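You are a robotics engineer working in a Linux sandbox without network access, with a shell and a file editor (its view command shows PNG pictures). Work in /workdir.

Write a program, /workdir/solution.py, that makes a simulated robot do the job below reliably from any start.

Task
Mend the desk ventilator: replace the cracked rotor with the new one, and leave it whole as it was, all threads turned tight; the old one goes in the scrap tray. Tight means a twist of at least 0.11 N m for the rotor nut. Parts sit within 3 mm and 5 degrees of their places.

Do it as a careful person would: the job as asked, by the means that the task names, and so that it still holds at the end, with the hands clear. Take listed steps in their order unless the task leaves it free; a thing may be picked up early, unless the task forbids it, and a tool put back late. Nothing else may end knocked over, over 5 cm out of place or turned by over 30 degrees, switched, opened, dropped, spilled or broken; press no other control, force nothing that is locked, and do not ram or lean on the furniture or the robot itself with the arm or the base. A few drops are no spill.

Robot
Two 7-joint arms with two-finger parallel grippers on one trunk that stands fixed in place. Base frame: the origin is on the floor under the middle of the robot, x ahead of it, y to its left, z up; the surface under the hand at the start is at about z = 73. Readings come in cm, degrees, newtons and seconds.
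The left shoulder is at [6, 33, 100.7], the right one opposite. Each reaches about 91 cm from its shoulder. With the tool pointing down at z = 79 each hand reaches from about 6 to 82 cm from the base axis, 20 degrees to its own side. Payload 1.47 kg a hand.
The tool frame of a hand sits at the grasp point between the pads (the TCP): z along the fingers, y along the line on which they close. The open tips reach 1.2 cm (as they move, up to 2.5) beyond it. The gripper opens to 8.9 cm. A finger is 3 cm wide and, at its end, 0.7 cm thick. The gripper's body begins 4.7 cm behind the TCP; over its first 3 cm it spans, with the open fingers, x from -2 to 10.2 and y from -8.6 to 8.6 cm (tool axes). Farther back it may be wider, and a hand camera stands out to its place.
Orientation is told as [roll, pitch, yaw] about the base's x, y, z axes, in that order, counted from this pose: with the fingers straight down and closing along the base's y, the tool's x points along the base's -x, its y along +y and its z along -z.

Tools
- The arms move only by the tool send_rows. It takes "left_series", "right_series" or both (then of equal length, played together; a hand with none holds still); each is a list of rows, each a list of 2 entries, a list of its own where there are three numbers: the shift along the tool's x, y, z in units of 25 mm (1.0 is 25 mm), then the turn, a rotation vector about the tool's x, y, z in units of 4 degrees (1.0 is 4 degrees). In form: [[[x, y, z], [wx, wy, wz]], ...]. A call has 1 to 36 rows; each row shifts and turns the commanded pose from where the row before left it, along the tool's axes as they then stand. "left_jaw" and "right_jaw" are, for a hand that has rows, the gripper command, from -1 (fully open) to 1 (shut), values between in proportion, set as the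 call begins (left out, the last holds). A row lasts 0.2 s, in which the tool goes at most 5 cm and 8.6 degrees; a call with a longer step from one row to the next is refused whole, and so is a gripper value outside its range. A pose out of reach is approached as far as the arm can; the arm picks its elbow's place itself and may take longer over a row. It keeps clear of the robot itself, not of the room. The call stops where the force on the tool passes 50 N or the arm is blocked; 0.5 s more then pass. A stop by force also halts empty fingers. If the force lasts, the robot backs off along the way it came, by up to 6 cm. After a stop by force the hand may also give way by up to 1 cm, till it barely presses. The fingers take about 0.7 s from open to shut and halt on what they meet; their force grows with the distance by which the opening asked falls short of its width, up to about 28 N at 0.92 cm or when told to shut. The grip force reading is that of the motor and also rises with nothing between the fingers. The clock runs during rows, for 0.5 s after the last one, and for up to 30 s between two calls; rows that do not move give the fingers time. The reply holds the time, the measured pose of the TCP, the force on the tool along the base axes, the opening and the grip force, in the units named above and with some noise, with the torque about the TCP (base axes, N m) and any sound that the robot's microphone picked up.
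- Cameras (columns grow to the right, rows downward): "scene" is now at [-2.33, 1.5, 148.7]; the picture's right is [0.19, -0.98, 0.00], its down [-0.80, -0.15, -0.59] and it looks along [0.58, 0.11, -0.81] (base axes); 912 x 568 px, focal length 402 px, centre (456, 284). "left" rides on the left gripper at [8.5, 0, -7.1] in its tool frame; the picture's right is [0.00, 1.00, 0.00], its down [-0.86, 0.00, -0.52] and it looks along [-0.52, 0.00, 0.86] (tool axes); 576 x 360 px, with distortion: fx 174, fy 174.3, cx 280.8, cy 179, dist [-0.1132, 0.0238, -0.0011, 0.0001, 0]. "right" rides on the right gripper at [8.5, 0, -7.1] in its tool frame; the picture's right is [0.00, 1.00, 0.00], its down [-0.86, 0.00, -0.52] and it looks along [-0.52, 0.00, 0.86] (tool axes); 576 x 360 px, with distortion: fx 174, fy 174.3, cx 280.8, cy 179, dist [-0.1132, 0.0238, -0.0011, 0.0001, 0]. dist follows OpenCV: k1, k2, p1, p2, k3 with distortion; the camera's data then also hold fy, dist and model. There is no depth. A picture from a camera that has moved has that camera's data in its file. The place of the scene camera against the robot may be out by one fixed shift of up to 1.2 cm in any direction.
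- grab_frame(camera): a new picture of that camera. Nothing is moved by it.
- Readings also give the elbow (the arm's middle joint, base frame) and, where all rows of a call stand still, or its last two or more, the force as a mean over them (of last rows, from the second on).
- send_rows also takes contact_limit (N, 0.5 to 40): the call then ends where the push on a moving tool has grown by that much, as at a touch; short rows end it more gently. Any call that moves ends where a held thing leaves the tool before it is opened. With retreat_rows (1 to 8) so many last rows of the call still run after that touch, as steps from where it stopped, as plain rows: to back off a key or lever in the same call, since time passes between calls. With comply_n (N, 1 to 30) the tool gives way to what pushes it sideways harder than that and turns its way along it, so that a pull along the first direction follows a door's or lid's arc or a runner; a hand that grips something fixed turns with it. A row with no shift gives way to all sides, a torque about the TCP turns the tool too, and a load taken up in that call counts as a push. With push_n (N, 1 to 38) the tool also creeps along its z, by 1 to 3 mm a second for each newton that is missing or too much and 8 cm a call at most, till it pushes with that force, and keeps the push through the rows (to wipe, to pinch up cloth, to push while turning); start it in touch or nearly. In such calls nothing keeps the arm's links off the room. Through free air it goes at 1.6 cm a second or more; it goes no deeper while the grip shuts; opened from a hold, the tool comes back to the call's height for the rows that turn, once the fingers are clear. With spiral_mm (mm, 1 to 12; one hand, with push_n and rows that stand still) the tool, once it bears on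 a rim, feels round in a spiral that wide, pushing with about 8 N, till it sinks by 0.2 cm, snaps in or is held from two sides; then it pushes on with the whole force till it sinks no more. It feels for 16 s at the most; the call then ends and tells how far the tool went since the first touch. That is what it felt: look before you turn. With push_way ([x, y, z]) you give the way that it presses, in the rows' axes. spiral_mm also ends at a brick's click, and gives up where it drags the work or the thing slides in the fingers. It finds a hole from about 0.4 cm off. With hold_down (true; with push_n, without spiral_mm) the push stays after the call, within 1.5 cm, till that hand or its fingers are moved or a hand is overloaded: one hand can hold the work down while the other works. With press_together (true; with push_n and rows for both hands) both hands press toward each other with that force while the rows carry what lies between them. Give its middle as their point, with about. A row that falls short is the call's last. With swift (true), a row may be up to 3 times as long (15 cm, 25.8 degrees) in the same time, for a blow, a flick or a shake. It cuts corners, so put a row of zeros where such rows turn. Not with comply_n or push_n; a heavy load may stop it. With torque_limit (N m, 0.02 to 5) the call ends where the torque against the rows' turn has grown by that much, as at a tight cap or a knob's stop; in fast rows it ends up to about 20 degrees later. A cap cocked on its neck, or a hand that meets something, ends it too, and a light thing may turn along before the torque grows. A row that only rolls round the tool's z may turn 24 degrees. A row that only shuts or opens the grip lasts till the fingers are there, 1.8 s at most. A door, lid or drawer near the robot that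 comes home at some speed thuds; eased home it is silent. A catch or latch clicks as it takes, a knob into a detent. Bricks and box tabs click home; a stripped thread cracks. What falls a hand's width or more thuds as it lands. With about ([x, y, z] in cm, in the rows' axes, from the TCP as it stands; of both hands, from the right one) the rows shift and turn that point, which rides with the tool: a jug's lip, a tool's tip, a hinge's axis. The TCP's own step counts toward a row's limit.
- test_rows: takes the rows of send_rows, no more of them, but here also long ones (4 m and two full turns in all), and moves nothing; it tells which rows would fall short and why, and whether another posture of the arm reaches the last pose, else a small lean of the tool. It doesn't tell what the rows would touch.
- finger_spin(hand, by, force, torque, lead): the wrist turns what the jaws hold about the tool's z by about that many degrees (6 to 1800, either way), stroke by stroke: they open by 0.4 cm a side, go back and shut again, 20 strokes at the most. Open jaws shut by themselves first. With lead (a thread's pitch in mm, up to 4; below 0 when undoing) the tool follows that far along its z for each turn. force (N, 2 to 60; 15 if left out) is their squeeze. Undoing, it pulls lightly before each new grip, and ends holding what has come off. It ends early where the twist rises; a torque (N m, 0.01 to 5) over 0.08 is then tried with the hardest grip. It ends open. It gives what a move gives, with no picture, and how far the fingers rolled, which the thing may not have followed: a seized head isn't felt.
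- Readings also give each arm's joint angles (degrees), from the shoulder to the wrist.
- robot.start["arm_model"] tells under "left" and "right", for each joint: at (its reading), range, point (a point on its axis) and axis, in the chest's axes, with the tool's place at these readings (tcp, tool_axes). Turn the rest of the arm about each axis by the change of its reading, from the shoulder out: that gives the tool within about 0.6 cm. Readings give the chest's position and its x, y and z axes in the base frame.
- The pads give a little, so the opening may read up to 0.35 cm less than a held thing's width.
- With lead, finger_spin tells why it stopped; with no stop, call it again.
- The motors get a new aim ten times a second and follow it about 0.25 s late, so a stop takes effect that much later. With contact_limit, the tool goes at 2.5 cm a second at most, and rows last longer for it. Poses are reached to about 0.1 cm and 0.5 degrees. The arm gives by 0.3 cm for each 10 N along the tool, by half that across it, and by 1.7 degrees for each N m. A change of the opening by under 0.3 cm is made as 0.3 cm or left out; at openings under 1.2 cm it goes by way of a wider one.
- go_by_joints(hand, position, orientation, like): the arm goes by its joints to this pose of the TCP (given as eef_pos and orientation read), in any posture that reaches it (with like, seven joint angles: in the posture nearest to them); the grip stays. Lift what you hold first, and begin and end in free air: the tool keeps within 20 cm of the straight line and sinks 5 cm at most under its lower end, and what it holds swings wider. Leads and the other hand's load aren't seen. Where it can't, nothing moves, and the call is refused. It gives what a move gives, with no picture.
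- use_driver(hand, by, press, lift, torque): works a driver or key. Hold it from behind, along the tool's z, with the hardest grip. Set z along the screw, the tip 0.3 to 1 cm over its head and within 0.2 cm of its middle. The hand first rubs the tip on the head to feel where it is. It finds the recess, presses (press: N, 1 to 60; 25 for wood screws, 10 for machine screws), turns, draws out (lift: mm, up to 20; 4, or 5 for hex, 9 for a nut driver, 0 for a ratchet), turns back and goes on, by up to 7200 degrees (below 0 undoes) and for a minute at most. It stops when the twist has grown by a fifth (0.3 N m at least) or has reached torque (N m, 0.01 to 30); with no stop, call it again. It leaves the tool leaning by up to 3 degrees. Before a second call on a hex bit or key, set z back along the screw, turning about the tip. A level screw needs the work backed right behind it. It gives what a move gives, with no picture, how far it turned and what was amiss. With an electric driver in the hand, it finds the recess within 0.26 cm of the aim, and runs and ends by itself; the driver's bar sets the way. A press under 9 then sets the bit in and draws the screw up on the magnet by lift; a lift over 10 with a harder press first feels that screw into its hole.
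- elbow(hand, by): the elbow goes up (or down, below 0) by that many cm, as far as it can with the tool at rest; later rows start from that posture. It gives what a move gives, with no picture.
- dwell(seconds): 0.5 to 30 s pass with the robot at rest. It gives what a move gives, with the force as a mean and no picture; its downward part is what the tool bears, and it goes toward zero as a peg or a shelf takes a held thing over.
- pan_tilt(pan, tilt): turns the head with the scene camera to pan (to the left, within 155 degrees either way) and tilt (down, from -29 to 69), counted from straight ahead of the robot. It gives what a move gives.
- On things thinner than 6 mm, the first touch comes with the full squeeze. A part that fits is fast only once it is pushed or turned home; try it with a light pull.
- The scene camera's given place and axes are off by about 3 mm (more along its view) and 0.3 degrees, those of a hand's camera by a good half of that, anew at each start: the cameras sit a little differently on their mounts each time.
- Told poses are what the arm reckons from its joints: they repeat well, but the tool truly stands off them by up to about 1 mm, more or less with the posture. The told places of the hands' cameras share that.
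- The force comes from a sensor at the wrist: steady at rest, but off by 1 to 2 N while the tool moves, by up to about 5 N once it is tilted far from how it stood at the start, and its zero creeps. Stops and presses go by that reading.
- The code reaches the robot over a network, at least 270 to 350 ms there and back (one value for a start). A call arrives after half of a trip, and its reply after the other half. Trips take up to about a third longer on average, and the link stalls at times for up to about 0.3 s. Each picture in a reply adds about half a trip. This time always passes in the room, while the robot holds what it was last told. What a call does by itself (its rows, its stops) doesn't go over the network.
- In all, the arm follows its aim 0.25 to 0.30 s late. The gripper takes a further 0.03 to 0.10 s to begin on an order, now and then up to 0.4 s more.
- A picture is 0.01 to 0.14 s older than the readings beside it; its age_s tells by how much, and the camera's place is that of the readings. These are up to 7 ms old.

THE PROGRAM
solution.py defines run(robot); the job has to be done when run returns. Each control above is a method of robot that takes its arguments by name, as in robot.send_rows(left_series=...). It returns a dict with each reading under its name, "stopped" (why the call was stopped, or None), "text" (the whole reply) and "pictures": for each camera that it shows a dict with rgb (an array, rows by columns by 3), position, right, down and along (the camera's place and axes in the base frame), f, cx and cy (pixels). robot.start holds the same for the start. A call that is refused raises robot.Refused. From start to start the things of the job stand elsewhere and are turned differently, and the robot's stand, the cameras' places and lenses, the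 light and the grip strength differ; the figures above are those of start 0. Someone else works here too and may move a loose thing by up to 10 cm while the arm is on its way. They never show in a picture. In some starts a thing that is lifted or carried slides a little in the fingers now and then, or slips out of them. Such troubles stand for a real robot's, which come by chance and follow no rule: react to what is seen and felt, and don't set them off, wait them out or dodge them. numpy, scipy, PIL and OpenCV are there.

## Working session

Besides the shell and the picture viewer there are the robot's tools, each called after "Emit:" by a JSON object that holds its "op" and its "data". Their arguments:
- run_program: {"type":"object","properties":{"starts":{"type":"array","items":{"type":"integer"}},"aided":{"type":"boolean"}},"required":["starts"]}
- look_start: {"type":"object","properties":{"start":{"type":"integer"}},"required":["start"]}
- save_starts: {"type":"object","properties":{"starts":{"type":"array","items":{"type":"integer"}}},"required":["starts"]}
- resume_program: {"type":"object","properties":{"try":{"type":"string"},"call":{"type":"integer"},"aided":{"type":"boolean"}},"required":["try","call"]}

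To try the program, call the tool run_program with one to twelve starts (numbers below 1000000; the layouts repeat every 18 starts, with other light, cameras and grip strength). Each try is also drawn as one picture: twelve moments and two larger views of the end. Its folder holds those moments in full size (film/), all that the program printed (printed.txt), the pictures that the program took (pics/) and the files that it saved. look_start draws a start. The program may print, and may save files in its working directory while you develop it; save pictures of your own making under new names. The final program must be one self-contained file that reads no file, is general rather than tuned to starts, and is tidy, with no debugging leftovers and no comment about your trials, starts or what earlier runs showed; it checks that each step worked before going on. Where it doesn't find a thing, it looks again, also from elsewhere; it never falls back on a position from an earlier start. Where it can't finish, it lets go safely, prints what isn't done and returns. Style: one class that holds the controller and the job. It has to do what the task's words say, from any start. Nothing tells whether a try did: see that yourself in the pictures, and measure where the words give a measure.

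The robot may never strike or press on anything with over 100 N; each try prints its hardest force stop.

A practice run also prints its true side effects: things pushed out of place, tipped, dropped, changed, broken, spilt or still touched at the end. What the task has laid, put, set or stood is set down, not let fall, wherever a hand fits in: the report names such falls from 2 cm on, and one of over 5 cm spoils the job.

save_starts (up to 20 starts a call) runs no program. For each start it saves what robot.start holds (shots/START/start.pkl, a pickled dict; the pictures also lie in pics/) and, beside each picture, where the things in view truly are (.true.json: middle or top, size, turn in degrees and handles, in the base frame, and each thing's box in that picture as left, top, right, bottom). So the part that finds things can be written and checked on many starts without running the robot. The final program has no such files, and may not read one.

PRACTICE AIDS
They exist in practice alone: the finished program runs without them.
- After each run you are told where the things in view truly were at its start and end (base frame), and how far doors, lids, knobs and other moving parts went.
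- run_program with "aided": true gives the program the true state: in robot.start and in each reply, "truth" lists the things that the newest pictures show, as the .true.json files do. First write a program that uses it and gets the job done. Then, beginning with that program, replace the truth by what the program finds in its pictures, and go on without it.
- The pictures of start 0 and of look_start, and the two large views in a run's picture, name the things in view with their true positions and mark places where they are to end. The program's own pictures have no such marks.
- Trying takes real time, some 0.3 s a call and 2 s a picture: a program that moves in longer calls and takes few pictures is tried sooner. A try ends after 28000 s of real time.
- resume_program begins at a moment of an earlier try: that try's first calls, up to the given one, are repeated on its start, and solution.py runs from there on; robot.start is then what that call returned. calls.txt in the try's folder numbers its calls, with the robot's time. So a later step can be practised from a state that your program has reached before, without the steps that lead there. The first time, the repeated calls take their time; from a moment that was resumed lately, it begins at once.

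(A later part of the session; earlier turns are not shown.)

Emit:
{"op": "run_program", "data": {"starts": [0,3,5,6,8,9,10,11,12,17], "aided": true}}

```text
start 0: the program ran to its end; ended at 1585 s after 553 calls; force stops 1, the hardest at 50 N; side effects: none; picture: runs/074_start0/film.png
truly, at the start (base frame, cm): new rotor middle [38.2, 9.9, 74.4], turned 17.0 degrees; front guard middle [59.0, -2.0, 87.9], turned -90.0 degrees; rotor nut middle [59.0, -2.0, 86.0], turned -90.0 degrees; guard clip middle [59.0, 8.8, 87.2], turned -90.0 degrees; guard clip middle [59.0, -12.8, 87.2], turned -90.0 degrees; cracked rotor middle [59.0, -2.6, 83.6], turned -90.0 degrees; scrap top [71.0, 25.2, 73.4], turned -70.0 degrees; herring can middle [53.7, -26.3, 77.8], turned -56.0 degrees; desk ventilator middle [59.0, -2.0, 80.1], turned -90.0 degrees
truly, at the end (base frame, cm): 
Setback-drop right clip call 94 from r=15.6 b=251 z=22.0 -> r=15.3 b=287 z=1.0 tilt 0
Setback in 'take the right clip off': the right clip is not in the fingers
Setback-test take the right clip off OK 
Setback-drop old rotor call 213 from r=14.2 b=66 z=22.0 -> r=17.4 b=39 z=1.4 tilt 180
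Setback in 'put the old rotor in the scrap tray': the old rotor is not in the fingers
Setback in 'put the old rotor in the scrap tray': the old rotor is not in the fingers
Setback-test put the old rotor in the scrap tray OK 
Setback-drop right clip call 471 from r=10.8 b=271 z=20.4 -> r=21.8 b=188 z=1.0 tilt 0
Setback in 'fit the right clip': the right clip is not in the fingers
Setback-test fit the right clip OK 
Done.

start 3: the program ran to its end; ended at 3020 s after 1184 calls; force stops 0; side effects: none; picture: runs/074_start3/film.png
truly, at the start (base frame, cm): new rotor middle [52.4, 27.3, 74.4], turned 64.0 degrees; front guard middle [59.0, -2.0, 87.9], turned -90.0 degrees; rotor nut middle [59.0, -2.0, 86.0], turned -90.0 degrees; guard clip middle [59.0, 8.8, 87.2], turned -90.0 degrees; guard clip middle [59.0, -12.8, 87.2], turned -90.0 degrees; cracked rotor middle [59.0, -2.6, 83.6], turned -90.0 degrees; scrap top [79.3, 20.8, 73.4], turned -90.0 degrees; herring can middle [53.7, -26.3, 77.8], turned -56.0 degrees; desk ventilator middle [59.0, -2.0, 80.1], turned -90.0 degrees; tomato paste can middle [62.0, -26.3, 77.8], turned -100.0 degrees; tomato paste can middle [53.7, -34.6, 77.8], turned -73.0 degrees; tomato paste can middle [62.0, -34.6, 77.8], turned -88.0 degrees; card tray middle [62.0, -30.5, 74.7], turned -90.0 degrees; herring can middle [70.3, -26.3, 77.8], turned -140.0 degrees; herring can middle [70.3, -34.6, 77.8], turned -139.0 degrees; divider middle [64.0, -42.7, 78.2], turned -90.0 degrees
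truly, at the end (base frame, cm): new rotor middle [59.2, -1.3, 83.6], turned 80.0 degrees; front guard middle [59.0, -1.9, 87.9], turned -86.0 degrees; rotor nut middle [59.1, -1.9, 86.0], turned -16.0 degrees; guard clip middle [59.0, 8.9, 87.2], turned -169.0 degrees; guard clip middle [59.2, -12.7, 87.2], turned -89.0 degrees; cracked rotor middle [79.7, 20.1, 74.8], turned -66.0 degrees; scrap top [79.3, 20.8, 73.4], turned -90.0 degrees; tomato paste can middle [53.7, -34.6, 77.8], turned -73.0 degrees; herring can middle [53.7, -26.3, 77.8], turned -56.0 degrees; tomato paste can middle [62.0, -34.6, 77.8], turned -88.0 degrees; divider middle [64.0, -42.7, 78.2], turned -90.0 degrees; divider middle [64.0, -45.5, 78.2], turned -90.0 degrees; divider middle [64.0, -48.3, 78.2], turned -90.0 degrees; tomato paste can middle [62.0, -26.3, 77.8], turned -100.0 degrees; divider block middle [64.0, -45.5, 74.2], turned 0.0 degrees; card tray middle [62.0, -30.5, 74.7], turned -90.0 degrees
Setback in 'take the left clip off': the left clip is not in the fingers
Setback in 'take the left clip off': the left clip is not in the fingers
Setback-drop guard call 314 from r=21.0 b=206 z=22.1 -> r=21.1 b=206 z=2.4 tilt 0
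Setback in 'take the guard off': the guard is not in the fingers
Setback-test take the guard off OK 
Setback-drop nut call 447 from r=0.1 b=213 z=21.1 -> r=7.0 b=237 z=10.8 tilt 169
Setback in 'screw the nut on tight': the nut is not in the fingers
Setback in 'screw the nut on tight': the nut is not on the shaft
Setback-test screw the nut on tight OK 
Setback-drop left clip call 954 from r=10.8 b=119 z=22.0 -> r=25.9 b=120 z=1.0 tilt 180
Setback in 'fit the left clip': the left clip is not in the fingers
Setback-test fit the left clip OK 
Done.

start 5: the program ran to its end; ended at 1060 s after 443 calls; force stops 0; side effects: none; picture: runs/074_start5/film.png
truly, at the start (base frame, cm): new rotor middle [45.0, 24.8, 74.4], turned 135.0 degrees; front guard middle [59.0, -2.0, 87.9], turned -90.0 degrees; rotor nut middle [59.0, -2.0, 86.0], turned -90.0 degrees; guard clip middle [59.0, 8.8, 87.2], turned -90.0 degrees; guard clip middle [59.0, -12.8, 87.2], turned -90.0 degrees; cracked rotor middle [59.0, -2.6, 83.6], turned -90.0 degrees; scrap top [70.4, 24.4, 73.4], turned -96.0 degrees; desk ventilator middle [59.0, -2.0, 80.1], turned -90.0 degrees; herring can middle [53.7, -26.4, 77.8], turned -56.0 degrees; tomato paste can middle [53.7, -34.7, 77.8], turned -73.0 degrees; scrap tray middle [70.4, 24.4, 74.4], turned -96.0 degrees; tomato paste can middle [62.0, -26.3, 77.8], turned -100.0 degrees
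truly, at the end (base frame, cm): new rotor middle [45.1, 25.1, 74.4], turned 134.0 degrees; front guard middle [34.5, -14.1, 75.4], turned -121.0 degrees; guard clip middle [38.0, 4.1, 74.0], turned -105.0 degrees; guard clip middle [46.7, -21.0, 74.0], turned -91.0 degrees; cracked rotor middle [27.2, 1.4, 74.4], turned -120.0 degrees; scrap top [70.4, 24.4, 73.4], turned -96.0 degrees; tomato paste can middle [53.7, -34.7, 77.8], turned -73.0 degrees; herring can middle [53.7, -26.4, 77.8], turned -56.0 degrees; tomato paste can middle [62.0, -34.7, 77.8], turned -88.0 degrees; divider middle [64.0, -42.7, 78.2], turned -90.0 degrees; divider middle [64.0, -45.5, 78.2], turned -90.0 degrees; divider middle [64.0, -48.3, 78.2], turned -90.0 degrees; tomato paste can middle [62.0, -26.3, 77.8], turned -100.0 degrees; divider block middle [64.0, -45.5, 74.2], turned 0.0 degrees; card tray middle [62.0, -30.5, 74.7], turned -90.0 degrees; herring can middle [70.3, -34.6, 77.8], turned -139.0 degrees
Setback-drop right clip call 92 from r=22.4 b=240 z=22.1 -> r=22.5 b=237 z=1.0 tilt 0
Setback in 'take the right clip off': the right clip is not in the fingers
Setback-test take the right clip off OK 
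Setback-drop nut call 160 from r=28.2 b=122 z=31.0 -> r=41.1 b=169 z=-66.9 tilt 90
Setback in 'unscrew the nut': the nut is not in the fingers
Setback in 'unscrew the nut': the nut is nowhere to be seen
Setback in 'unscrew the nut': the nut is nowhere to be seen
Setback in 'unscrew the nut': the nut is nowhere to be seen
Setback in 'unscrew the nut': the nut is nowhere to be seen
Setback in 'unscrew the nut': the nut is nowhere to be seen
Setback in 'unscrew the nut': the nut is nowhere to be seen
Setback in 'unscrew the nut': the nut is nowhere to be seen
Setback-test unscrew the nut FAILED 
Not done: unscrew the nut; put the old rotor in the scrap tray; fit the new rotor; screw the nut on tight; fit the guard; fit the left clip; fit the right clip

start 6: the program ran to its end; ended at 1389 s after 442 calls; force stops 0; side effects: none; picture: runs/074_start6/film.png
truly, at the start (base frame, cm): new rotor middle [42.9, 29.5, 74.4], turned 46.0 degrees; front guard middle [64.0, 3.0, 87.9], turned -90.0 degrees; rotor nut middle [64.0, 3.0, 86.0], turned -90.0 degrees; guard clip middle [64.0, 13.8, 87.2], turned -90.0 degrees; guard clip middle [64.0, -7.8, 87.2], turned -90.0 degrees; cracked rotor middle [64.0, 2.4, 83.6], turned -90.0 degrees; scrap top [75.8, 31.8, 73.4], turned -89.0 degrees; herring can middle [58.7, -21.4, 77.8], turned -56.0 degrees; desk ventilator middle [64.0, 3.0, 80.1], turned -90.0 degrees; tomato paste can middle [58.7, -29.7, 77.8], turned -73.0 degrees; tomato paste can middle [67.0, -21.3, 77.8], turned -100.0 degrees
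truly, at the end (base frame, cm): new rotor middle [64.0, 3.6, 83.6], turned 86.0 degrees; front guard middle [63.9, 3.0, 87.9], turned -87.0 degrees; rotor nut middle [63.9, 3.0, 86.0], turned -88.0 degrees; guard clip middle [64.9, 13.8, 87.2], turned -102.0 degrees; guard clip middle [63.0, -7.7, 87.2], turned -89.0 degrees; cracked rotor middle [76.0, 31.4, 74.8], turned -64.0 degrees; scrap top [75.8, 31.8, 73.4], turned -89.0 degrees; tomato paste can middle [58.7, -29.7, 77.8], turned -73.0 degrees; herring can middle [58.7, -21.4, 77.8], turned -56.0 degrees; divider middle [69.0, -43.3, 78.2], turned -90.0 degrees; divider middle [69.0, -40.5, 78.2], turned -90.0 degrees; tomato paste can middle [67.0, -29.7, 77.8], turned -88.0 degrees; divider middle [69.0, -37.7, 78.2], turned -90.0 degrees; desk ventilator middle [63.9, 3.0, 80.1], turned -95.0 degrees; divider block middle [69.0, -40.5, 74.2], turned 0.0 degrees; tomato paste can middle [67.0, -21.3, 77.8], turned -100.0 degrees
Setback-drop left clip call 51 from r=10.8 b=89 z=21.8 -> r=10.7 b=91 z=14.3 tilt 0
Setback in 'take the left clip off': the left clip is not in the fingers
Setback-test take the left clip off OK 
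Setback-drop nut call 158 from r=0.1 b=307 z=21.3 -> r=0.1 b=284 z=13.6 tilt 0
Setback in 'unscrew the nut': the nut is not in the fingers
Setback-test unscrew the nut OK 
Setback-drop left clip call 330 from r=12.9 b=139 z=22.0 -> r=14.1 b=142 z=1.0 tilt 0
Setback in 'fit the left clip': the left clip is not in the fingers
Setback-test fit the left clip OK 
Done.

start 8: the program ran to its end; ended at 1793 s after 661 calls; force stops 0; side effects: none; picture: runs/074_start8/film.png
truly, at the start (base frame, cm): new rotor middle [40.2, 23.8, 74.4], turned 19.0 degrees; front guard middle [59.0, -2.0, 87.9], turned -90.0 degrees; rotor nut middle [59.0, -2.0, 86.0], turned -90.0 degrees; guard clip middle [59.0, 8.8, 87.2], turned -90.0 degrees; guard clip middle [59.0, -12.8, 87.2], turned -90.0 degrees; cracked rotor middle [59.0, -2.6, 83.6], turned -90.0 degrees; scrap top [68.9, 28.1, 73.4], turned -97.0 degrees; herring can middle [53.7, -26.4, 77.8], turned -56.0 degrees
truly, at the end (base frame, cm): new rotor middle [58.2, -1.7, 83.6], turned 166.0 degrees; front guard middle [58.7, -1.8, 87.9], turned -89.0 degrees; rotor nut middle [58.9, -1.8, 86.1], turned 90.0 degrees; guard clip middle [59.2, 9.0, 87.2], turned -89.0 degrees; guard clip middle [58.5, -12.6, 87.2], turned -89.0 degrees; cracked rotor middle [69.4, 27.4, 74.8], turned -59.0 degrees; scrap top [68.9, 28.1, 73.4], turned -97.0 degrees; tomato paste can middle [53.7, -34.7, 77.8], turned -73.0 degrees; herring can middle [53.7, -26.4, 77.8], turned -56.0 degrees; tomato paste can middle [62.0, -34.7, 77.8], turned -88.0 degrees; divider middle [64.0, -42.7, 78.2], turned -90.0 degrees; divider middle [64.0, -45.5, 78.2], turned -90.0 degrees; divider middle [64.0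, -48.3, 78.2], turned -90.0 degrees; tomato paste can middle [62.0, -26.3, 77.8], turned -100.0 degrees; divider block middle [64.0, -45.5, 74.2], turned 0.0 degrees; card tray middle [62.0, -30.5, 74.7], turned -90.0 degrees
Setback-drop guard call 114 from r=0.1 b=99 z=21.4 -> r=0.4 b=234 z=14.9 tilt 0
Setback in 'take the guard off': the guard is not in the fingers
Setback-test take the guard off OK 
Setback-drop nut call 155 from r=28.0 b=122 z=31.0 -> r=26.9 b=122 z=1.3 tilt 12
Setback in 'unscrew the nut': the nut is not in the fingers
Setback-test unscrew the nut OK 
Setback-drop nut call 292 from r=10.0 b=121 z=21.9 -> r=9.9 b=119 z=1.5 tilt 90
Setback in 'screw the nut on tight': the nut is not in the fingers
Setback in 'screw the nut on tight': the nut is not tight yet
Setback-test screw the nut on tight OK 
Done.

start 9: the program ran to its end; ended at 1408 s after 472 calls; force stops 0; side effects: none; picture: runs/074_start9/film.png
truly, at the start (base frame, cm): new rotor middle [56.9, 29.5, 74.4], turned -8.0 degrees; front guard middle [59.0, -2.0, 87.9], turned -90.0 degrees; rotor nut middle [59.0, -2.0, 86.0], turned -90.0 degrees; guard clip middle [59.0, 8.8, 87.2], turned -90.0 degrees; guard clip middle [59.0, -12.8, 87.2], turned -90.0 degrees; cracked rotor middle [59.0, -2.6, 83.6], turned -90.0 degrees; scrap top [78.0, 23.6, 73.4], turned -88.0 degrees; herring can middle [53.7, -26.3, 77.8], turned -56.0 degrees; desk ventilator middle [59.0, -2.0, 80.1], turned -90.0 degrees; tomato paste can middle [62.0, -26.3, 77.8], turned -100.0 degrees; tomato paste can middle [53.7, -34.6, 77.8], turned -73.0 degrees; tomato paste can middle [62.0, -34.6, 77.8], turned -88.0 degrees; card tray middle [62.0, -30.5, 74.7], turned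 -90.0 degrees; herring can middle [70.3, -26.3, 77.8], turned -140.0 degrees; herring can middle [70.3, -34.6, 77.8], turned -139.0 degrees
truly, at the end (base frame, cm): new rotor middle [59.1, -1.4, 83.6], turned 50.0 degrees; front guard middle [58.6, -1.8, 87.9], turned -53.0 degrees; rotor nut middle [58.7, -1.9, 86.0], turned -74.0 degrees; guard clip middle [59.0, 8.9, 87.2], turned -90.0 degrees; guard clip middle [58.3, -12.7, 87.2], turned -87.0 degrees; cracked rotor middle [78.1, 23.1, 74.8], turned -63.0 degrees; scrap top [78.0, 23.6, 73.4], turned -88.0 degrees; tomato paste can middle [53.7, -34.6, 77.8], turned -73.0 degrees; herring can middle [53.7, -26.3, 77.8], turned -56.0 degrees; tomato paste can middle [62.0, -34.6, 77.8], turned -88.0 degrees; divider middle [64.0, -42.7, 78.2], turned -90.0 degrees; divider middle [64.0, -45.5, 78.2], turned -90.0 degrees; divider middle [64.0, -48.3, 78.2], turned -90.0 degrees; tomato paste can middle [62.0, -26.3, 77.8], turned -100.0 degrees; divider block middle [64.0, -45.5, 74.2], turned 0.0 degrees; card tray middle [62.0, -30.5, 74.7], turned -90.0 degrees
Setback-drop right clip call 94 from r=21.0 b=242 z=21.9 -> r=19.2 b=294 z=1.0 tilt 0
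Setback in 'take the right clip off': the right clip is not in the fingers
Setback-test take the right clip off OK 
Setback-drop guard call 159 from r=18.0 b=206 z=22.0 -> r=16.6 b=206 z=8.8 tilt 49
Setback in 'take the guard off': the guard is not in the fingers
Setback-test take the guard off OK 
Setback-drop nut call 229 from r=0.1 b=40 z=19.4 -> r=0.1 b=308 z=13.6 tilt 0
Setback in 'unscrew the nut': the nut is not in the fingers
Setback-test unscrew the nut OK 
Done.

start 10: the program ran to its end; ended at 1097 s after 447 calls; force stops 0; side effects: cf nut on the floor; picture: runs/074_start10/film.png
truly, at the start (base frame, cm): new rotor middle [43.1, 22.6, 74.4], turned -81.0 degrees; front guard middle [59.0, -2.0, 87.9], turned -90.0 degrees; rotor nut middle [59.0, -2.0, 86.0], turned -90.0 degrees; guard clip middle [59.0, 8.8, 87.2], turned -90.0 degrees; guard clip middle [59.0, -12.8, 87.2], turned -90.0 degrees; cracked rotor middle [59.0, -2.6, 83.6], turned -90.0 degrees; scrap top [73.5, 25.2, 73.4], turned -104.0 degrees; herring can middle [53.7, -26.3, 77.8], turned -56.0 degrees; desk ventilator middle [59.0, -2.0, 80.1], turned -90.0 degrees; tomato paste can middle [53.7, -34.6, 77.8], turned -73.0 degrees; tomato paste can middle [62.0, -26.3, 77.8], turned -100.0 degrees; tomato paste can middle [62.0, -34.6, 77.8], turned -88.0 degrees
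truly, at the end (base frame, cm): new rotor middle [40.1, 15.7, 74.4], turned -127.0 degrees; front guard middle [30.0, -6.6, 75.4], turned -121.0 degrees; rotor nut middle [35.9, 11.2, 1.0], turned 54.0 degrees; guard clip middle [38.0, 4.0, 74.0], turned -105.0 degrees; guard clip middle [40.4, -14.9, 74.0], turned -72.0 degrees; cracked rotor middle [55.6, 25.7, 74.4], turned -31.0 degrees; scrap top [73.5, 25.2, 73.4], turned -104.0 degrees; tomato paste can middle [53.7, -34.6, 77.8], turned -73.0 degrees; herring can middle [53.7, -26.3, 77.8], turned -56.0 degrees; tomato paste can middle [62.0, -34.6, 77.8], turned -88.0 degrees; divider middle [64.0, -42.7, 78.2], turned -90.0 degrees; divider middle [64.0, -45.5, 78.2], turned -90.0 degrees; divider middle [64.0, -48.3, 78.2], turned -90.0 degrees; tomato paste can middle [62.0, -26.3, 77.8], turned -100.0 degrees; divider block middle [64.0, -45.5, 74.2], turned 0.0 degrees; card tray middle [62.0, -30.5, 74.7], turned -90.0 degrees
Setback-drop right clip call 89 from r=13.3 b=258 z=22.0 -> r=22.7 b=215 z=1.0 tilt 0
Setback in 'take the right clip off': the right clip is not in the fingers
Setback-test take the right clip off OK 
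Setback-drop nut call 156 from r=28.3 b=122 z=31.0 -> r=28.3 b=122 z=3.8 tilt 0
Setback in 'unscrew the nut': the nut is not in the fingers
Setback in 'unscrew the nut': the fingers met something beside the new rotor
Setback in 'unscrew the nut': the fingers met something beside the nut
Setback in 'unscrew the nut': the nut is nowhere to be seen
Setback in 'unscrew the nut': the nut is nowhere to be seen
Setback in 'unscrew the nut': the nut is nowhere to be seen
Setback in 'unscrew the nut': the nut is nowhere to be seen
Setback in 'unscrew the nut': the nut is nowhere to be seen
Setback-test unscrew the nut FAILED 
Not done: unscrew the nut; put the old rotor in the scrap tray; fit the new rotor; screw the nut on tight; fit the guard; fit the left clip; fit the right clip

start 11: the program ran to its end; ended at 2710 s after 1085 calls; force stops 0; side effects: none; picture: runs/074_start11/film.png
truly, at the start (base frame, cm): new rotor middle [48.0, 29.6, 74.4], turned 60.0 degrees; front guard middle [59.0, -2.0, 87.9], turned -90.0 degrees; rotor nut middle [59.0, -2.0, 86.0], turned -90.0 degrees; guard clip middle [59.0, 8.8, 87.2], turned -90.0 degrees; guard clip middle [59.0, -12.8, 87.2], turned -90.0 degrees; cracked rotor middle [59.0, -2.6, 83.6], turned -90.0 degrees; scrap top [74.7, 25.0, 73.4], turned -105.0 degrees; herring can middle [53.7, -26.3, 77.8], turned -56.0 degrees; desk ventilator middle [59.0, -2.0, 80.1], turned -90.0 degrees; tomato paste can middle [53.7, -34.6, 77.8], turned -73.0 degrees; tomato paste can middle [62.0, -26.3, 77.8], turned -100.0 degrees
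truly, at the end (base frame, cm): new rotor middle [58.9, -1.2, 83.6], turned 80.0 degrees; front guard middle [58.8, -1.9, 87.9], turned -91.0 degrees; rotor nut middle [58.8, -1.8, 86.0], turned -172.0 degrees; guard clip middle [59.1, 9.0, 87.2], turned -100.0 degrees; guard clip middle [58.4, -12.6, 87.2], turned -89.0 degrees; cracked rotor middle [75.1, 24.4, 74.8], turned -59.0 degrees; scrap top [74.7, 25.0, 73.4], turned -105.0 degrees; tomato paste can middle [53.7, -34.6, 77.8], turned -73.0 degrees; herring can middle [53.7, -26.3, 77.8], turned -56.0 degrees; tomato paste can middle [62.0, -34.6, 77.8], turned -88.0 degrees; divider middle [64.0, -42.7, 78.2], turned -90.0 degrees; divider middle [64.0, -45.5, 78.2], turned -90.0 degrees; divider middle [64.0, -48.3, 78.2], turned -90.0 degrees; tomato paste can middle [62.0, -26.3, 77.8], turned -100.0 degrees; divider block middle [64.0, -45.5, 74.2], turned 0.0 degrees; card tray middle [62.0, -30.5, 74.7], turned -90.0 degrees
Setback-drop new rotor call 194 from r=0.0 b=13 z=18.7 -> r=0.1 b=243 z=10.6 tilt 0
Setback in 'fit the new rotor': the new rotor is not in the fingers
Setback-test fit the new rotor OK 
Setback-drop nut call 282 from r=8.6 b=146 z=22.0 -> r=5.0 b=146 z=9.6 tilt 180
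Setback in 'screw the nut on tight': the nut is not in the fingers
Setback in 'screw the nut on tight': the nut is not in the fingers
Setback-test screw the nut on tight OK 
Setback-drop left clip call 662 from r=14.4 b=148 z=22.0 -> r=16.1 b=150 z=1.0 tilt 180
Setback in 'fit the left clip': the left clip is not in the fingers
Setback in 'fit the left clip': the left clip is not in the fingers
Setback in 'fit the left clip': the left clip is not in the fingers
Setback in 'fit the left clip': the left clip is not in the fingers
Setback-test fit the left clip OK 
Done.

start 12: the program ran to its end; ended at 1633 s after 610 calls; force stops 0; side effects: none; picture: runs/074_start12/film.png
truly, at the start (base frame, cm): new rotor middle [42.3, 27.2, 74.4], turned 111.0 degrees; front guard middle [59.0, -2.0, 87.9], turned -90.0 degrees; rotor nut middle [59.0, -2.0, 86.0], turned -90.0 degrees; guard clip middle [59.0, 8.8, 87.2], turned -90.0 degrees; guard clip middle [59.0, -12.8, 87.2], turned -90.0 degrees; cracked rotor middle [59.0, -2.6, 83.6], turned -90.0 degrees; scrap top [80.4, 21.9, 73.4], turned -92.0 degrees; herring can middle [53.7, -26.4, 77.8], turned -56.0 degrees; desk ventilator middle [59.0, -2.0, 80.1], turned -90.0 degrees; tomato paste can middle [62.0, -26.3, 77.8], turned -100.0 degrees; tomato paste can middle [53.7, -34.7, 77.8], turned -73.0 degrees; tomato paste can middle [62.0, -34.7, 77.8], turned -88.0 degrees; card tray middle [62.0, -30.5, 74.7], turned -90.0 degrees; herring can middle [70.3, -26.3, 77.8], turned -140.0 degrees; herring can middle [70.3, -34.6, 77.8], turned -139.0 degrees; divider middle [64.0, -42.7, 78.2], turned -90.0 degrees
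truly, at the end (base frame, cm): new rotor middle [58.3, -1.8, 83.6], turned 168.0 degrees; front guard middle [58.8, -1.9, 87.9], turned 90.0 degrees; rotor nut middle [58.9, -1.9, 86.0], turned -98.0 degrees; guard clip middle [58.8, 8.9, 87.2], turned -135.0 degrees; guard clip middle [58.9, -12.7, 87.2], turned -90.0 degrees; cracked rotor middle [80.6, 21.3, 74.8], turned -65.0 degrees; scrap top [80.4, 21.9, 73.4], turned -92.0 degrees; tomato paste can middle [53.7, -34.7, 77.8], turned -73.0 degrees; herring can middle [53.7, -26.4, 77.8], turned -56.0 degrees; tomato paste can middle [62.0, -34.7, 77.8], turned -88.0 degrees; divider middle [64.0, -42.7, 78.2], turned -90.0 degrees; divider middle [64.0, -45.5, 78.2], turned -90.0 degrees; divider middle [64.0, -48.3, 78.2], turned -90.0 degrees; tomato paste can middle [62.0, -26.3, 77.8], turned -100.0 degrees; divider block middle [64.0, -45.5, 74.2], turned 0.0 degrees; card tray middle [62.0, -30.5, 74.7], turned -90.0 degrees
Setback-drop left clip call 61 from r=19.0 b=159 z=22.0 -> r=17.8 b=152 z=1.3 tilt 110
Setback in 'take the left clip off': the left clip is not in the fingers
Setback-test take the left clip off OK 
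Setback-drop nut call 272 from r=28.1 b=122 z=31.0 -> r=23.3 b=96 z=1.0 tilt 0
Setback in 'unscrew the nut': the nut is not in the fingers
Setback-test unscrew the nut OK 
Setback-drop guard call 418 from r=4.1 b=204 z=22.0 -> r=4.1 b=205 z=15.5 tilt 0
Setback in 'fit the guard': the guard is not in the fingers
Setback in 'fit the guard': the guard does not go onto its seat
Setback-test fit the guard OK 
Done.

start 17: the program ran to its end; ended at 1806 s after 651 calls; force stops 0; side effects: none; picture: runs/074_start17/film.png
truly, at the start (base frame, cm): new rotor middle [50.9, 24.4, 74.4], turned -18.0 degrees; front guard middle [59.0, -2.0, 87.9], turned -90.0 degrees; rotor nut middle [59.0, -2.0, 86.0], turned -90.0 degrees; guard clip middle [59.0, 8.8, 87.2], turned -90.0 degrees; guard clip middle [59.0, -12.8, 87.2], turned -90.0 degrees; cracked rotor middle [59.0, -2.6, 83.6], turned -90.0 degrees; scrap top [81.6, 20.8, 73.4], turned -90.0 degrees; herring can middle [53.7, -26.3, 77.8], turned -56.0 degrees; tomato paste can middle [53.7, -34.6, 77.8], turned -73.0 degrees; tomato paste can middle [62.0, -26.3, 77.8], turned -100.0 degrees; desk ventilator middle [59.0, -2.0, 80.1], turned -90.0 degrees; tomato paste can middle [62.0, -34.6, 77.8], turned -88.0 degrees; card tray middle [62.0, -30.5, 74.7], turned -90.0 degrees; herring can middle [70.3, -26.3, 77.8], turned -140.0 degrees; herring can middle [70.3, -34.6, 77.8], turned -139.0 degrees; divider middle [64.0, -42.7, 78.2], turned -90.0 degrees
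truly, at the end (base frame, cm): new rotor middle [59.5, -1.7, 83.6], turned 26.0 degrees; front guard middle [58.9, -2.0, 87.9], turned -90.0 degrees; rotor nut middle [58.9, -2.0, 86.0], turned -49.0 degrees; guard clip middle [58.9, 8.8, 87.2], turned 69.0 degrees; guard clip middle [59.0, -12.8, 87.2], turned 44.0 degrees; cracked rotor middle [82.0, 20.2, 74.8], turned -65.0 degrees; scrap top [81.6, 20.8, 73.4], turned -90.0 degrees; tomato paste can middle [53.7, -34.6, 77.8], turned -73.0 degrees; herring can middle [53.7, -26.3, 77.8], turned -56.0 degrees; tomato paste can middle [62.0, -34.6, 77.8], turned -88.0 degrees; divider middle [64.0, -42.7, 78.2], turned -90.0 degrees; divider middle [64.0, -45.5, 78.2], turned -90.0 degrees; divider middle [64.0, -48.3, 78.2], turned -90.0 degrees; tomato paste can middle [62.0, -26.3, 77.8], turned -100.0 degrees; divider block middle [64.0, -45.5, 74.2], turned 0.0 degrees; card tray middle [62.0, -30.5, 74.7], turned -90.0 degrees
Setback-drop left clip call 58 from r=20.4 b=162 z=22.1 -> r=18.8 b=147 z=1.3 tilt 110
Setback in 'take the left clip off': the left clip is not in the fingers
Setback-test take the left clip off OK 
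Setback-drop right clip call 228 from r=23.8 b=238 z=22.0 -> r=23.8 b=239 z=1.3 tilt 110
Setback in 'take the right clip off': the right clip is not in the fingers
Setback-test take the right clip off OK 
Setback in 'unscrew the nut': the nut is not in the fingers
Setback-drop left clip call 542 from r=19.6 b=164 z=22.0 -> r=34.0 b=163 z=1.0 tilt 0
Setback in 'fit the left clip': the left clip is not in the fingers
Setback-test fit the left clip OK 
Done.
```

```bash
cd /workdir; ls; ls dev | head -100; wc -l dev/main.py dev/main_v8.py dev/main_v9.py; cmp dev/main.py dev/main_v9.py; cp dev/main.py solution.py; ls -d */ ; ls runs 2>/dev/null | tail -30
```

```text
dev
log.txt
pics
runs
shots
solution.py
start0
aid.py
base.py
bench.py
chart.py
drop1.py
drop2.py
drop3.py
e1.py
e10.py
e11.py
e12.py
e13.py
e14.py
e15.py
e16.py
e17.py
e18.py
e19.py
e2.py
e20.py
e21.py
e22.py
e23.py
e24.py
e25.py
e26.py
e27.py
e28.py
e29.py
e3.py
e4.py
e5.py
e6.py
e7.py
e8.py
e9.py
ed.py
f.sh
fumble.py
kin.py
last.sh
ll.sh
log.py
main.py
main_v1.py
main_v2.py
main_v3.py
main_v4.py
main_v5.py
main_v6.py
main_v7.py
main_v7a.py
main_v8.py
main_v9.py
mkres.py
mont.py
mp.py
mq.py
only.py
pk.py
probe.py
rep.py
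res50.py
slips.py
t1.py
t10.py
t11.py
t12.py
t13.py
t14.py
t15.py
t16.py
t17.py
t18.py
t19.py
t2.py
t20.py
t21.py
t22.py
t23.py
t24.py
t25.py
t26.py
t27.py
t28.py
t29.py
t3.py
t30.py
t31.py
t32.py
t4.py
t5.py
t6.py
t7.py
t8.py
t9.py
wall.py
  1183 dev/main.py
  1151 dev/main_v8.py
  1183 dev/main_v9.py
  3517 total
dev/
pics/
runs/
shots/
start0/
068_start70
068_start71
068_start72
068_start73
069_start0
069_start1
069_start13
069_start14
069_start15
069_start16
069_start2
069_start3
069_start4
069_start5
069_start6
069_start7
070_start2
071_start2
072_start4
073_start7
074_start0
074_start10
074_start11
074_start12
074_start17
074_start3
074_start5
074_start6
074_start8
074_start9
```

```bash
cd /workdir; sed -n 1,420p dev/main.py
```

```text
"""Mend the desk ventilator: swap its cracked rotor for the new one.

Lengths are in cm and angles in degrees; places are in the robot's base frame.
A tool's yaw is the bearing from its camera to its fingers.
"""
from collections import namedtuple
from functools import partial

import cv2
import numpy as np
from scipy import ndimage
from scipy.optimize import least_squares
from scipy.spatial.transform import Rotation

TABLE = 73.0
CARRY = TABLE + 22.0        # tool height at which a held part clears the ventilator
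LOW_CARRY = TABLE + 11.0    # and at which a small one clears the parts on the table
CLUTTER_HEIGHT = 10.5       # over the table, of the other things that stand on it
WALL = 50.0                 # how far to the left of the ventilator it stands
SIDE = {"left": 1, "right": -1}
OTHER = {"left": "right", "right": "left"}
SHOULDER = {"left": (6.0, 33.0), "right": (6.0, -33.0)}
REACH = {"left": (35.5, 66.5), "right": (32.5, 66.5)}       # any nearer, the left elbow meets the wall
REST = {"left": (44.0, 22.0, TABLE + 31.0), "right": (44.0, -42.0, TABLE + 31.0)}
YAW = {"left": 270, "right": -270}      # with the camera on the hand's own side
PARKING = {"left": (-21, 6), "right": (-19, -27), "guard": (-24, -12)}      # from the ventilator
WORKSPACE = (50.0, -5.0), 50.0, 0.5     # middle, half width and cell of the table's chart
FINGERTIP = 2.5             # how far nearly shut fingers reach beyond the tool point
WRIST = 24.0                # how far the wrist lies behind the tool point
CAMERA_ASIDE = 8.5          # of a hand's camera from the tool's axis
STANDOFF = 8.3              # height of the tool over what its camera measures
ENTRY = 10.0                # how far a leaning tool comes and goes along its axis
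LEANS = 0, 15, 25, 35, -15, -25, -35, -45
TIP_LEANS = -25, 50         # of the tool, where it takes and where it leaves a tumbled part
HANDOVER = np.array([49.0, -10.0, TABLE + 35.0])
UP, DOWN = (0, 0, 1), (0, 0, -1)
STILL = [[0, 0, 0], [0, 0, 0]]
TRIES = 8

# Corners of a hand in its tool's axes: fingertips, knuckles, body and camera.
HAND = np.array([(x, side * y, z) for side in (1, -1) for x, y, z in (
    (1.5, 3.5, 2.3), (-1.5, 3.5, 2.3), (0, 7, -4.5), (2, 5, -4.7), (-2, 5, -4.7), (3.7, 4.5, -12),
    (-3.7, 4.5, -12), (-6, 2, -7.5), (-6, 2, -11.5), (9, 2, -5.8), (10.2, 2, -8))])
# Heights over the table, and the ventilator's radius at each.
OUTLINE = (2.0, 2.5, 7.5, 11.5, 14.5, 17.5, 19.0), (7.2, 5.0, 5.0, 10.1, 10.1, 2.0, -2.0)
RIM_HEIGHT, RIM_RADIUS = TABLE + 13.1, 10.1
PEG_RADIUS, LUG_RADIUS = 10.8, 2.0
RING_RADIUS, RING_SAG = 9.0, 11         # of the guard, and how far it droops when held by its ring
KNOB_TOP = TABLE + 17.4
TRAY_FLOOR, TRAY_RIM, TRAY_WIDTH = TABLE + 0.4, TABLE + 2.8, 18.0
HEAVY = 5.5                 # N: more than any part weighs, and less than the ventilator
NUT_PITCH = 1.0             # mm
NUT_TIGHT, NUT_HOME = 0.13, 0.18        # N m: tight with a margin, and firmly home

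# area: what shows of its colour from above; width, play: the finger gap that holds it;
# grip, mark: heights of the tool point and of the sighted feature over its foot;
# seat: height of its foot when fitted; lead: how far it sinks into its seat;
# shape: the (bottom, top, radius) of each drum of a part small enough to tumble;
# tilt: the angle from upright at which it then lies on its side;
# lean: of the tool that holds it while it stands level.
Part = namedtuple("Part", "name hand colour area radius width grip mark seat lead shape tilt play lean",
                  defaults=((), 90, 0.45, 0))
CLIPS = {hand: Part(f"{hand} clip", hand, "red", 9.5, 1.65, 2.2, 3.15, 0.75, TABLE + 13.1, 1.2,
                    ((0.0, 0.25, 1.65), (0.25, 1.4, 0.9), (1.4, 2.1, 1.15)), 108) for hand in SIDE}
NUT = Part("nut", "left", "teal", 9.0, 1.5, 2.95, 2.9, 1.35, TABLE + 12.0, 1.0, ((0.0, 2.0, 1.5),))
GUARD = Part("guard", "left", "teal", 15.5, 9.6, 4.1, 6.05, 4.35, TABLE + 12.5, 0.6)
GUARD_RING = GUARD._replace(width=1.5, grip=6.25)
OLD_ROTOR = Part("old rotor", "left", "brown", 95.0, 7.8, 3.35, 4.2, 2.8, TABLE + 9.2, 3.8)
NEW_ROTOR = OLD_ROTOR._replace(name="new rotor", colour="blue")
LOOKALIKE = {"left clip": CLIPS["right"], "right clip": CLIPS["left"], "nut": GUARD}

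# How a loose part is reached, where it lies, how high its foot is and where its top points.
Find = namedtuple("Find", "hand yaw lean place foot top", defaults=(TABLE, UP))


class VentilatorMender:
    """Finds the parts in the pictures, moves the arms and does the job."""

    def __init__(self, robot):
        self.robot = robot
        self.state = robot.start
        self.yaw = dict.fromkeys(SIDE)          # unwrapped; None while the posture is unknown
        self.aim = dict.fromkeys(SIDE)          # the axes each tool is meant to have
        self.held = dict.fromkeys(SIDE)
        self.pressing = dict.fromkeys(SIDE, False)
        self.camera_shift = {hand: np.zeros(3) for hand in SIDE}
        self.peg_shift = {hand: np.zeros(2) for hand in SIDE}
        self.head = None
        self.view = None                        # the picture of the latest measurement
        self.chart = None                       # how much bare table lies round each spot
        self.clutter = None                     # and how far each is from tall things
        self.centre = None                      # the ventilator's axis
        self.bearing = None                     # from its axis to its left peg
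        self.places = {}                        # where parts were last known to be
        self.slipped = set()                    # names of parts that have left the fingers unasked
        self.misses = []                        # the poses of the tools at each setback

    # ---------------------------------------------------------------- the job

    def run(self):
        steps = [
            ("find the ventilator", self.find_ventilator),
            ("take the left clip off", partial(self.take_clip_off, "left")),
            ("take the right clip off", partial(self.take_clip_off, "right")),
            ("take the guard off", self.take_guard_off),
            ("unscrew the nut", self.unscrew_nut),
            ("put the old rotor in the scrap tray", self.scrap_old_rotor),
            ("fit the new rotor", self.fit_new_rotor),
            ("screw the nut on tight", self.fit_nut),
            ("fit the guard", self.fit_guard),
            ("fit the left clip", partial(self.fit_clip, "left")),
            ("fit the right clip", partial(self.fit_clip, "right")),
        ]
        while steps and self.attempt(*steps[0]):
            steps.pop(0)
        self.let_go()
        print("Not done: " + "; ".join(name for name, _ in steps) if steps else "Done.")

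    def attempt(self, name, step):
        """Run a step; after a setback, free the hands and begin it again."""
        for _ in range(TRIES):
            try:
                step()
                return True
            except (RuntimeError, self.robot.Refused) as trouble:
                print(f"Setback in '{name}': {trouble}")
                self.misses += map(self.pose, SIDE)
                self.let_go()
        return False

    def let_go(self):
        """Set down what is carried, release what is not, and draw both hands back."""
        for hand in sorted(SIDE, key=lambda hand: self.held[hand] is not None):
            unload = [self.park, self.rest, self.park] if self.held[hand] else []
            for action in unload + [self.withdraw, self.rest]:
                try:
                    action(hand)
                except (RuntimeError, self.robot.Refused) as trouble:
                    print(f"Setback in clearing the {hand} hand: {trouble}")

    def find_ventilator(self):
        for hand in SIDE:
            self.swing(hand, YAW[hand])
        for picture in self.look_around():
            self.centre = self.see_part(picture, WORKSPACE[0], GUARD, GUARD.seat, within=32.0)
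            if self.centre is not None:
                break
        else:
            raise RuntimeError("the ventilator is not in sight")
        self.rest("right")
        self.survey()
        views = self.calibrate("left", self.centre, RIM_HEIGHT, self.see_rim)
        self.rest("left")
        clip = CLIPS["right"]
        see_clip = partial(self.see_part, part=clip, foot=clip.seat, within=2.5)
        high = clip.seat + 2.8      # to see the clip against the table
        views += self.calibrate("right", self.peg("right"), high, see_clip)
        self.rest("right")
        self.chart_clutter(views + [self.scene()])

    def take_clip_off(self, hand):
        clip = CLIPS[hand]
        self.survey()
        self.rest("left")
        self.hold_ventilator(OTHER[hand])
        place = self.sight(hand, clip, self.peg(hand), clip.seat, YAW[hand], within=1.5)
        if place is not None:
            if clip.name not in self.places:
                self.peg_shift[hand] += place - self.peg(hand)
            self.grip(hand, clip, place, clip.seat)
            self.take(hand, clip, guided=2.5)
        self.rest(OTHER[hand])
        self.put_aside(clip)

    def take_guard_off(self):
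        self.survey()
        place = self.sight("left", GUARD, self.centre, GUARD.seat, YAW["left"], within=1.5)
        if place is not None:
            self.grip("left", GUARD, place, GUARD.seat)
            self.take("left", GUARD, guided=1.5)
        self.put_aside(GUARD)

    def unscrew_nut(self):
        self.survey()
        if self.on_shaft(NUT):
            fell_back = NUT.name in self.slipped
            self.grip("left", NUT, self.centre, NUT.seat + 0.3 * fell_back)
            if fell_back:       # it jams on the thread's first turn unless it is run on a little
                self.call("finger_spin", hand="left", by=360, lead=NUT_PITCH, force=20, torque=0.07)
            self.spin(-1, "come off", force=25)
            self.take("left", NUT, guided=1.0)
        self.put_aside(NUT)

    def scrap_old_rotor(self):
        self.survey()
        on_shaft = OLD_ROTOR.name not in self.places or self.on_shaft(OLD_ROTOR)
        tray, holds_rotor = self.find_tray()
        if holds_rotor:
            return
        place, foot = (self.centre, OLD_ROTOR.seat) if on_shaft else (self.make_ready(OLD_ROTOR), TABLE)
        lean = self.lean_for(tray)
        rotor = self.with_lean(OLD_ROTOR, lean)
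        self.travel("left", place, self.toward_shoulder("left", place), lean)
        self.grip("left", rotor, place, foot)
        self.take("left", rotor, guided=4.5)
        way = tray - self.centre
        clear = self.centre + way * min(1.0, 21.0 / np.linalg.norm(way))
        self.travel("left", clear, self.toward_shoulder("left", tray), lean)
        self.set_down("left", tray, TRAY_FLOOR)
        if not self.look_into_tray(tray)[1]:
            raise RuntimeError("the old rotor does not lie in the tray")

    def fit_new_rotor(self):
        self.survey()
        self.pick_up(NEW_ROTOR)
        self.insert(NEW_ROTOR, self.centre, NEW_ROTOR.seat + 1.0, spiral=4)
        self.release("left")
        self.survey()
        if not self.on_shaft(NEW_ROTOR):
            raise RuntimeError("the new rotor is not on the shaft")

    def fit_nut(self):
        self.survey()
        if self.on_shaft(NUT):
            self.grip("left", NUT, self.centre, NUT.seat + 0.3)
        else:
            if NUT.name in self.slipped:
                self.make_ready(NUT)
                self.survey()
                if not self.on_shaft(NEW_ROTOR):
                    self.fit_new_rotor()
            self.pick_up(NUT)
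            self.insert(NUT, self.centre, NUT.seat + 0.8, spiral=3)
        self.spin(1, "twist", force=20, torque=0.07)
        self.release("left")
        self.survey()
        if not self.on_shaft(NUT):
            raise RuntimeError("the nut is not on the shaft")
        self.tighten_nut()

    def tighten_nut(self):
        """Turn in small steps and read the twist at rest, bearing down so that the ventilator stays put."""
        self.send("left", [STILL] * 4)
        zero = self.state["left_wrist_torque"][2]
        self.grip("left", NUT, self.centre, NUT.seat)
        self.yaw["left"] = None
        self.press("left", 16)
        tight_steps = 0
        for _ in range(16):
            self.send("left", [[[0, 0, 0], [0, 0, 0.4]]] * 2 + [STILL] * 3, push_n=16)
            twist = self.state["left_wrist_torque"][2] - zero
            tight_steps += twist >= NUT_TIGHT
            if twist >= NUT_HOME or tight_steps == 6:
                self.release("left")
                return
        raise RuntimeError("the nut is not tight yet")

    def fit_guard(self):
        self.survey()
        self.pick_up(GUARD)
        self.insert(GUARD, self.centre, GUARD.seat + 0.3, spiral=3)
        self.release("left")
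        self.survey()
        if self.sight("left", GUARD, self.centre, GUARD.seat, YAW["left"], within=0.4) is None:
            raise RuntimeError("the guard sits askew")

    def fit_clip(self, hand):
        clip = CLIPS[hand]
        self.survey()
        self.rest("left")
        if np.linalg.norm(self.places[clip.name] - self.peg(hand)) < 5.0:
            self.take_clip_off(hand)
        self.pick_up(clip)
        self.travel(hand, self.peg(hand), YAW[hand])
        self.hold_ventilator(OTHER[hand])
        self.insert(clip, self.peg(hand), clip.seat + 0.9, spiral=5)
        for force in (20, 29, 38):
            if "snap" not in self.state["text"]:
                self.press(hand, force)
        if "snap" not in self.state["text"]:
            raise RuntimeError("the clip did not snap home")
        self.release(hand)
        self.rest(OTHER[hand])
        if self.sight(hand, clip, self.peg(hand), clip.seat, YAW[hand], within=1.0) is None:
            raise RuntimeError("the clip is not on its peg")
        self.rest(hand)

    # ---------------------------------------------------------------- handling

    def hold_ventilator(self, hand):
        """Press on the guard's knob with shut fingers, leaning away from the other hand."""
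        self.rise(hand)
        self.jaw(hand, 0)
        axes = self.axes(225 * SIDE[hand], 25, 125 * SIDE[hand])
        point = np.append(self.centre, KNOB_TOP) - FINGERTIP * axes[:, 2]
        self.move(hand, point + [0, 0, 6], axes)
        self.move(hand, point + [0, 0, 1.5], axes)
        self.touch(hand, point[2] - 0.8)
        self.press(hand, 30, hold_down=True)

    def press(self, hand, force, **options):
        """Push straight down, giving way to the sides."""
        self.pressing[hand] = force > 1
        self.send(hand, [STILL] * 15, push_n=force, push_way=(-self.pose(hand)[1][2]).tolist(),
                  comply_n=1, **options)

    def ease(self, hand):
        if self.pressing[hand]:
            self.press(hand, 1)

    def grip(self, hand, part, place, foot):
        point = np.append(place, foot + part.grip)
        self.jaw(hand, part.width + part.play + 1.55)
        self.settle(hand, point - 2.5 * self.aim[hand][:, 2])
        self.move(hand, point, step=0.5, contact_limit=6)
        if self.state["stopped"]:
            if np.linalg.norm(self.pose(hand)[0] - point) > 1.3:
                raise RuntimeError(f"the fingers met something beside the {part.name}")
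            self.back_off(hand, 0.25)
            for gap in np.arange(part.width + part.play + 0.3, part.width - part.play - 0.7, -0.5):
                self.jaw(hand, gap)     # by steps, since the fingers lengthen as they shut
            self.check_grip(hand, part)
        self.jaw(hand, 0)
        self.check_grip(hand, part)

    def check_grip(self, hand, part):
        self.places[part.name] = self.pose(hand)[0][:2]
        if abs(self.state[hand + "_finger_gap"] - part.width) > part.play:
            self.held[hand] = None
            self.slipped.add(part.name)
            raise RuntimeError(f"the {part.name} is not in the fingers")

    def take(self, hand, part, guided=0.0):
        """Lift a gripped part, slowly as far as its seat guides it; once free, it counts as carried."""
        if guided:
            self.held[hand] = None
            try:
                self.shift(hand, guided, step=max(0.2, guided / 12))
            finally:
                self.check_grip(hand, part)
            if self.state[hand + "_force"][2] < -HEAVY:
                self.shift(hand, -guided, step=0.15)
                raise RuntimeError(f"the {part.name} holds fast to the ventilator")
        self.held[hand] = part
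        self.rise(hand, self.carrying_height(hand, self.places[part.name]))

    def pick_up(self, part):
        self.grip(part.hand, part, self.make_ready(part), TABLE)
        self.take(part.hand, part)

    def put_aside(self, part):
        """Park a part just taken off. Of those that have fallen, a small one may stay where it stands."""
        if not self.held[part.hand]:
            (self.make_ready if part.shape else self.pick_up)(part)
        self.park(part.hand)
        self.rest("right")

    def park(self, hand, place=None, yaw=None):
        part = self.held[hand]
        if part:
            if place is None:
                self.rise(hand)
                place = self.free_place(hand, part)
            self.travel(hand, place, *self.stance(part, place, [hand], [part.lean], yaw)[1:])
            self.set_down(hand, place, TABLE)

    def set_down(self, hand, place, floor):
        part = self.held[hand]
        height = floor + part.grip
        self.move(hand, (*place, min(height + 8.0, self.pose(hand)[0][2])))
        self.move(hand, (*place, height + 2.0), step=0.5, contact_limit=6)
        if not self.state["stopped"]:
            self.touch(hand, height - 2.0)
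        if self.pose(hand)[0][2] > height + 1.5:
            raise RuntimeError(f"something is in the way of the {part.name}")
        self.release(hand)

    def insert(self, part, place, entered, spiral):
        """Lower a held part onto its seat and feel for the way in until its foot is below `entered`."""
        hand = part.hand
        self.travel(hand, place, YAW[hand])
        self.settle(hand, (*place, part.seat + part.lead + part.grip + 1.2))
        self.touch(hand, part.seat + part.grip - 1.0)
        for feels_left in (2, 1, 0):
            if self.pose(hand)[0][2] - part.grip < entered:
                break
            if not feels_left:
                self.take(hand, part, guided=0.8)
                raise RuntimeError(f"the {part.name} does not go onto its seat")
            self.pressing[hand] = True
            self.send(hand, [STILL] * 5, push_n=5, spiral_mm=spiral)
            self.ease(hand)
        self.held[hand] = None

    def spin(self, way, sign, **options):
        """Turn the nut on (way 1) or off (way -1) until the reply holds `sign`."""
        self.ease("left")
        self.yaw["left"] = None
        for _ in range(5):
            self.call("finger_spin", hand="left", by=1800 * way, lead=NUT_PITCH * way, **options)
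            if sign in (self.state["stopped"] or ""):
                return
        raise RuntimeError("the nut does not run along its thread")

    def release(self, hand):
        """Open the fingers a little, unless they stand wide and slack, and draw them back."""
        self.held[hand] = None
        self.ease(hand)
        gap = self.state[hand + "_finger_gap"]
        if gap < 5.0 or self.state[hand + "_grip_force"] > 3.0:
            self.jaw(hand, min(gap + 1.6, 8.8))
        self.back_off(hand, 3.0)

    def withdraw(self, hand):
        if self.held[hand]:
            self.touch(hand, TABLE)
        if not self.at_rest(hand):
            self.release(hand)

    # ---------------------------------------------------------------- parts that have strayed
```

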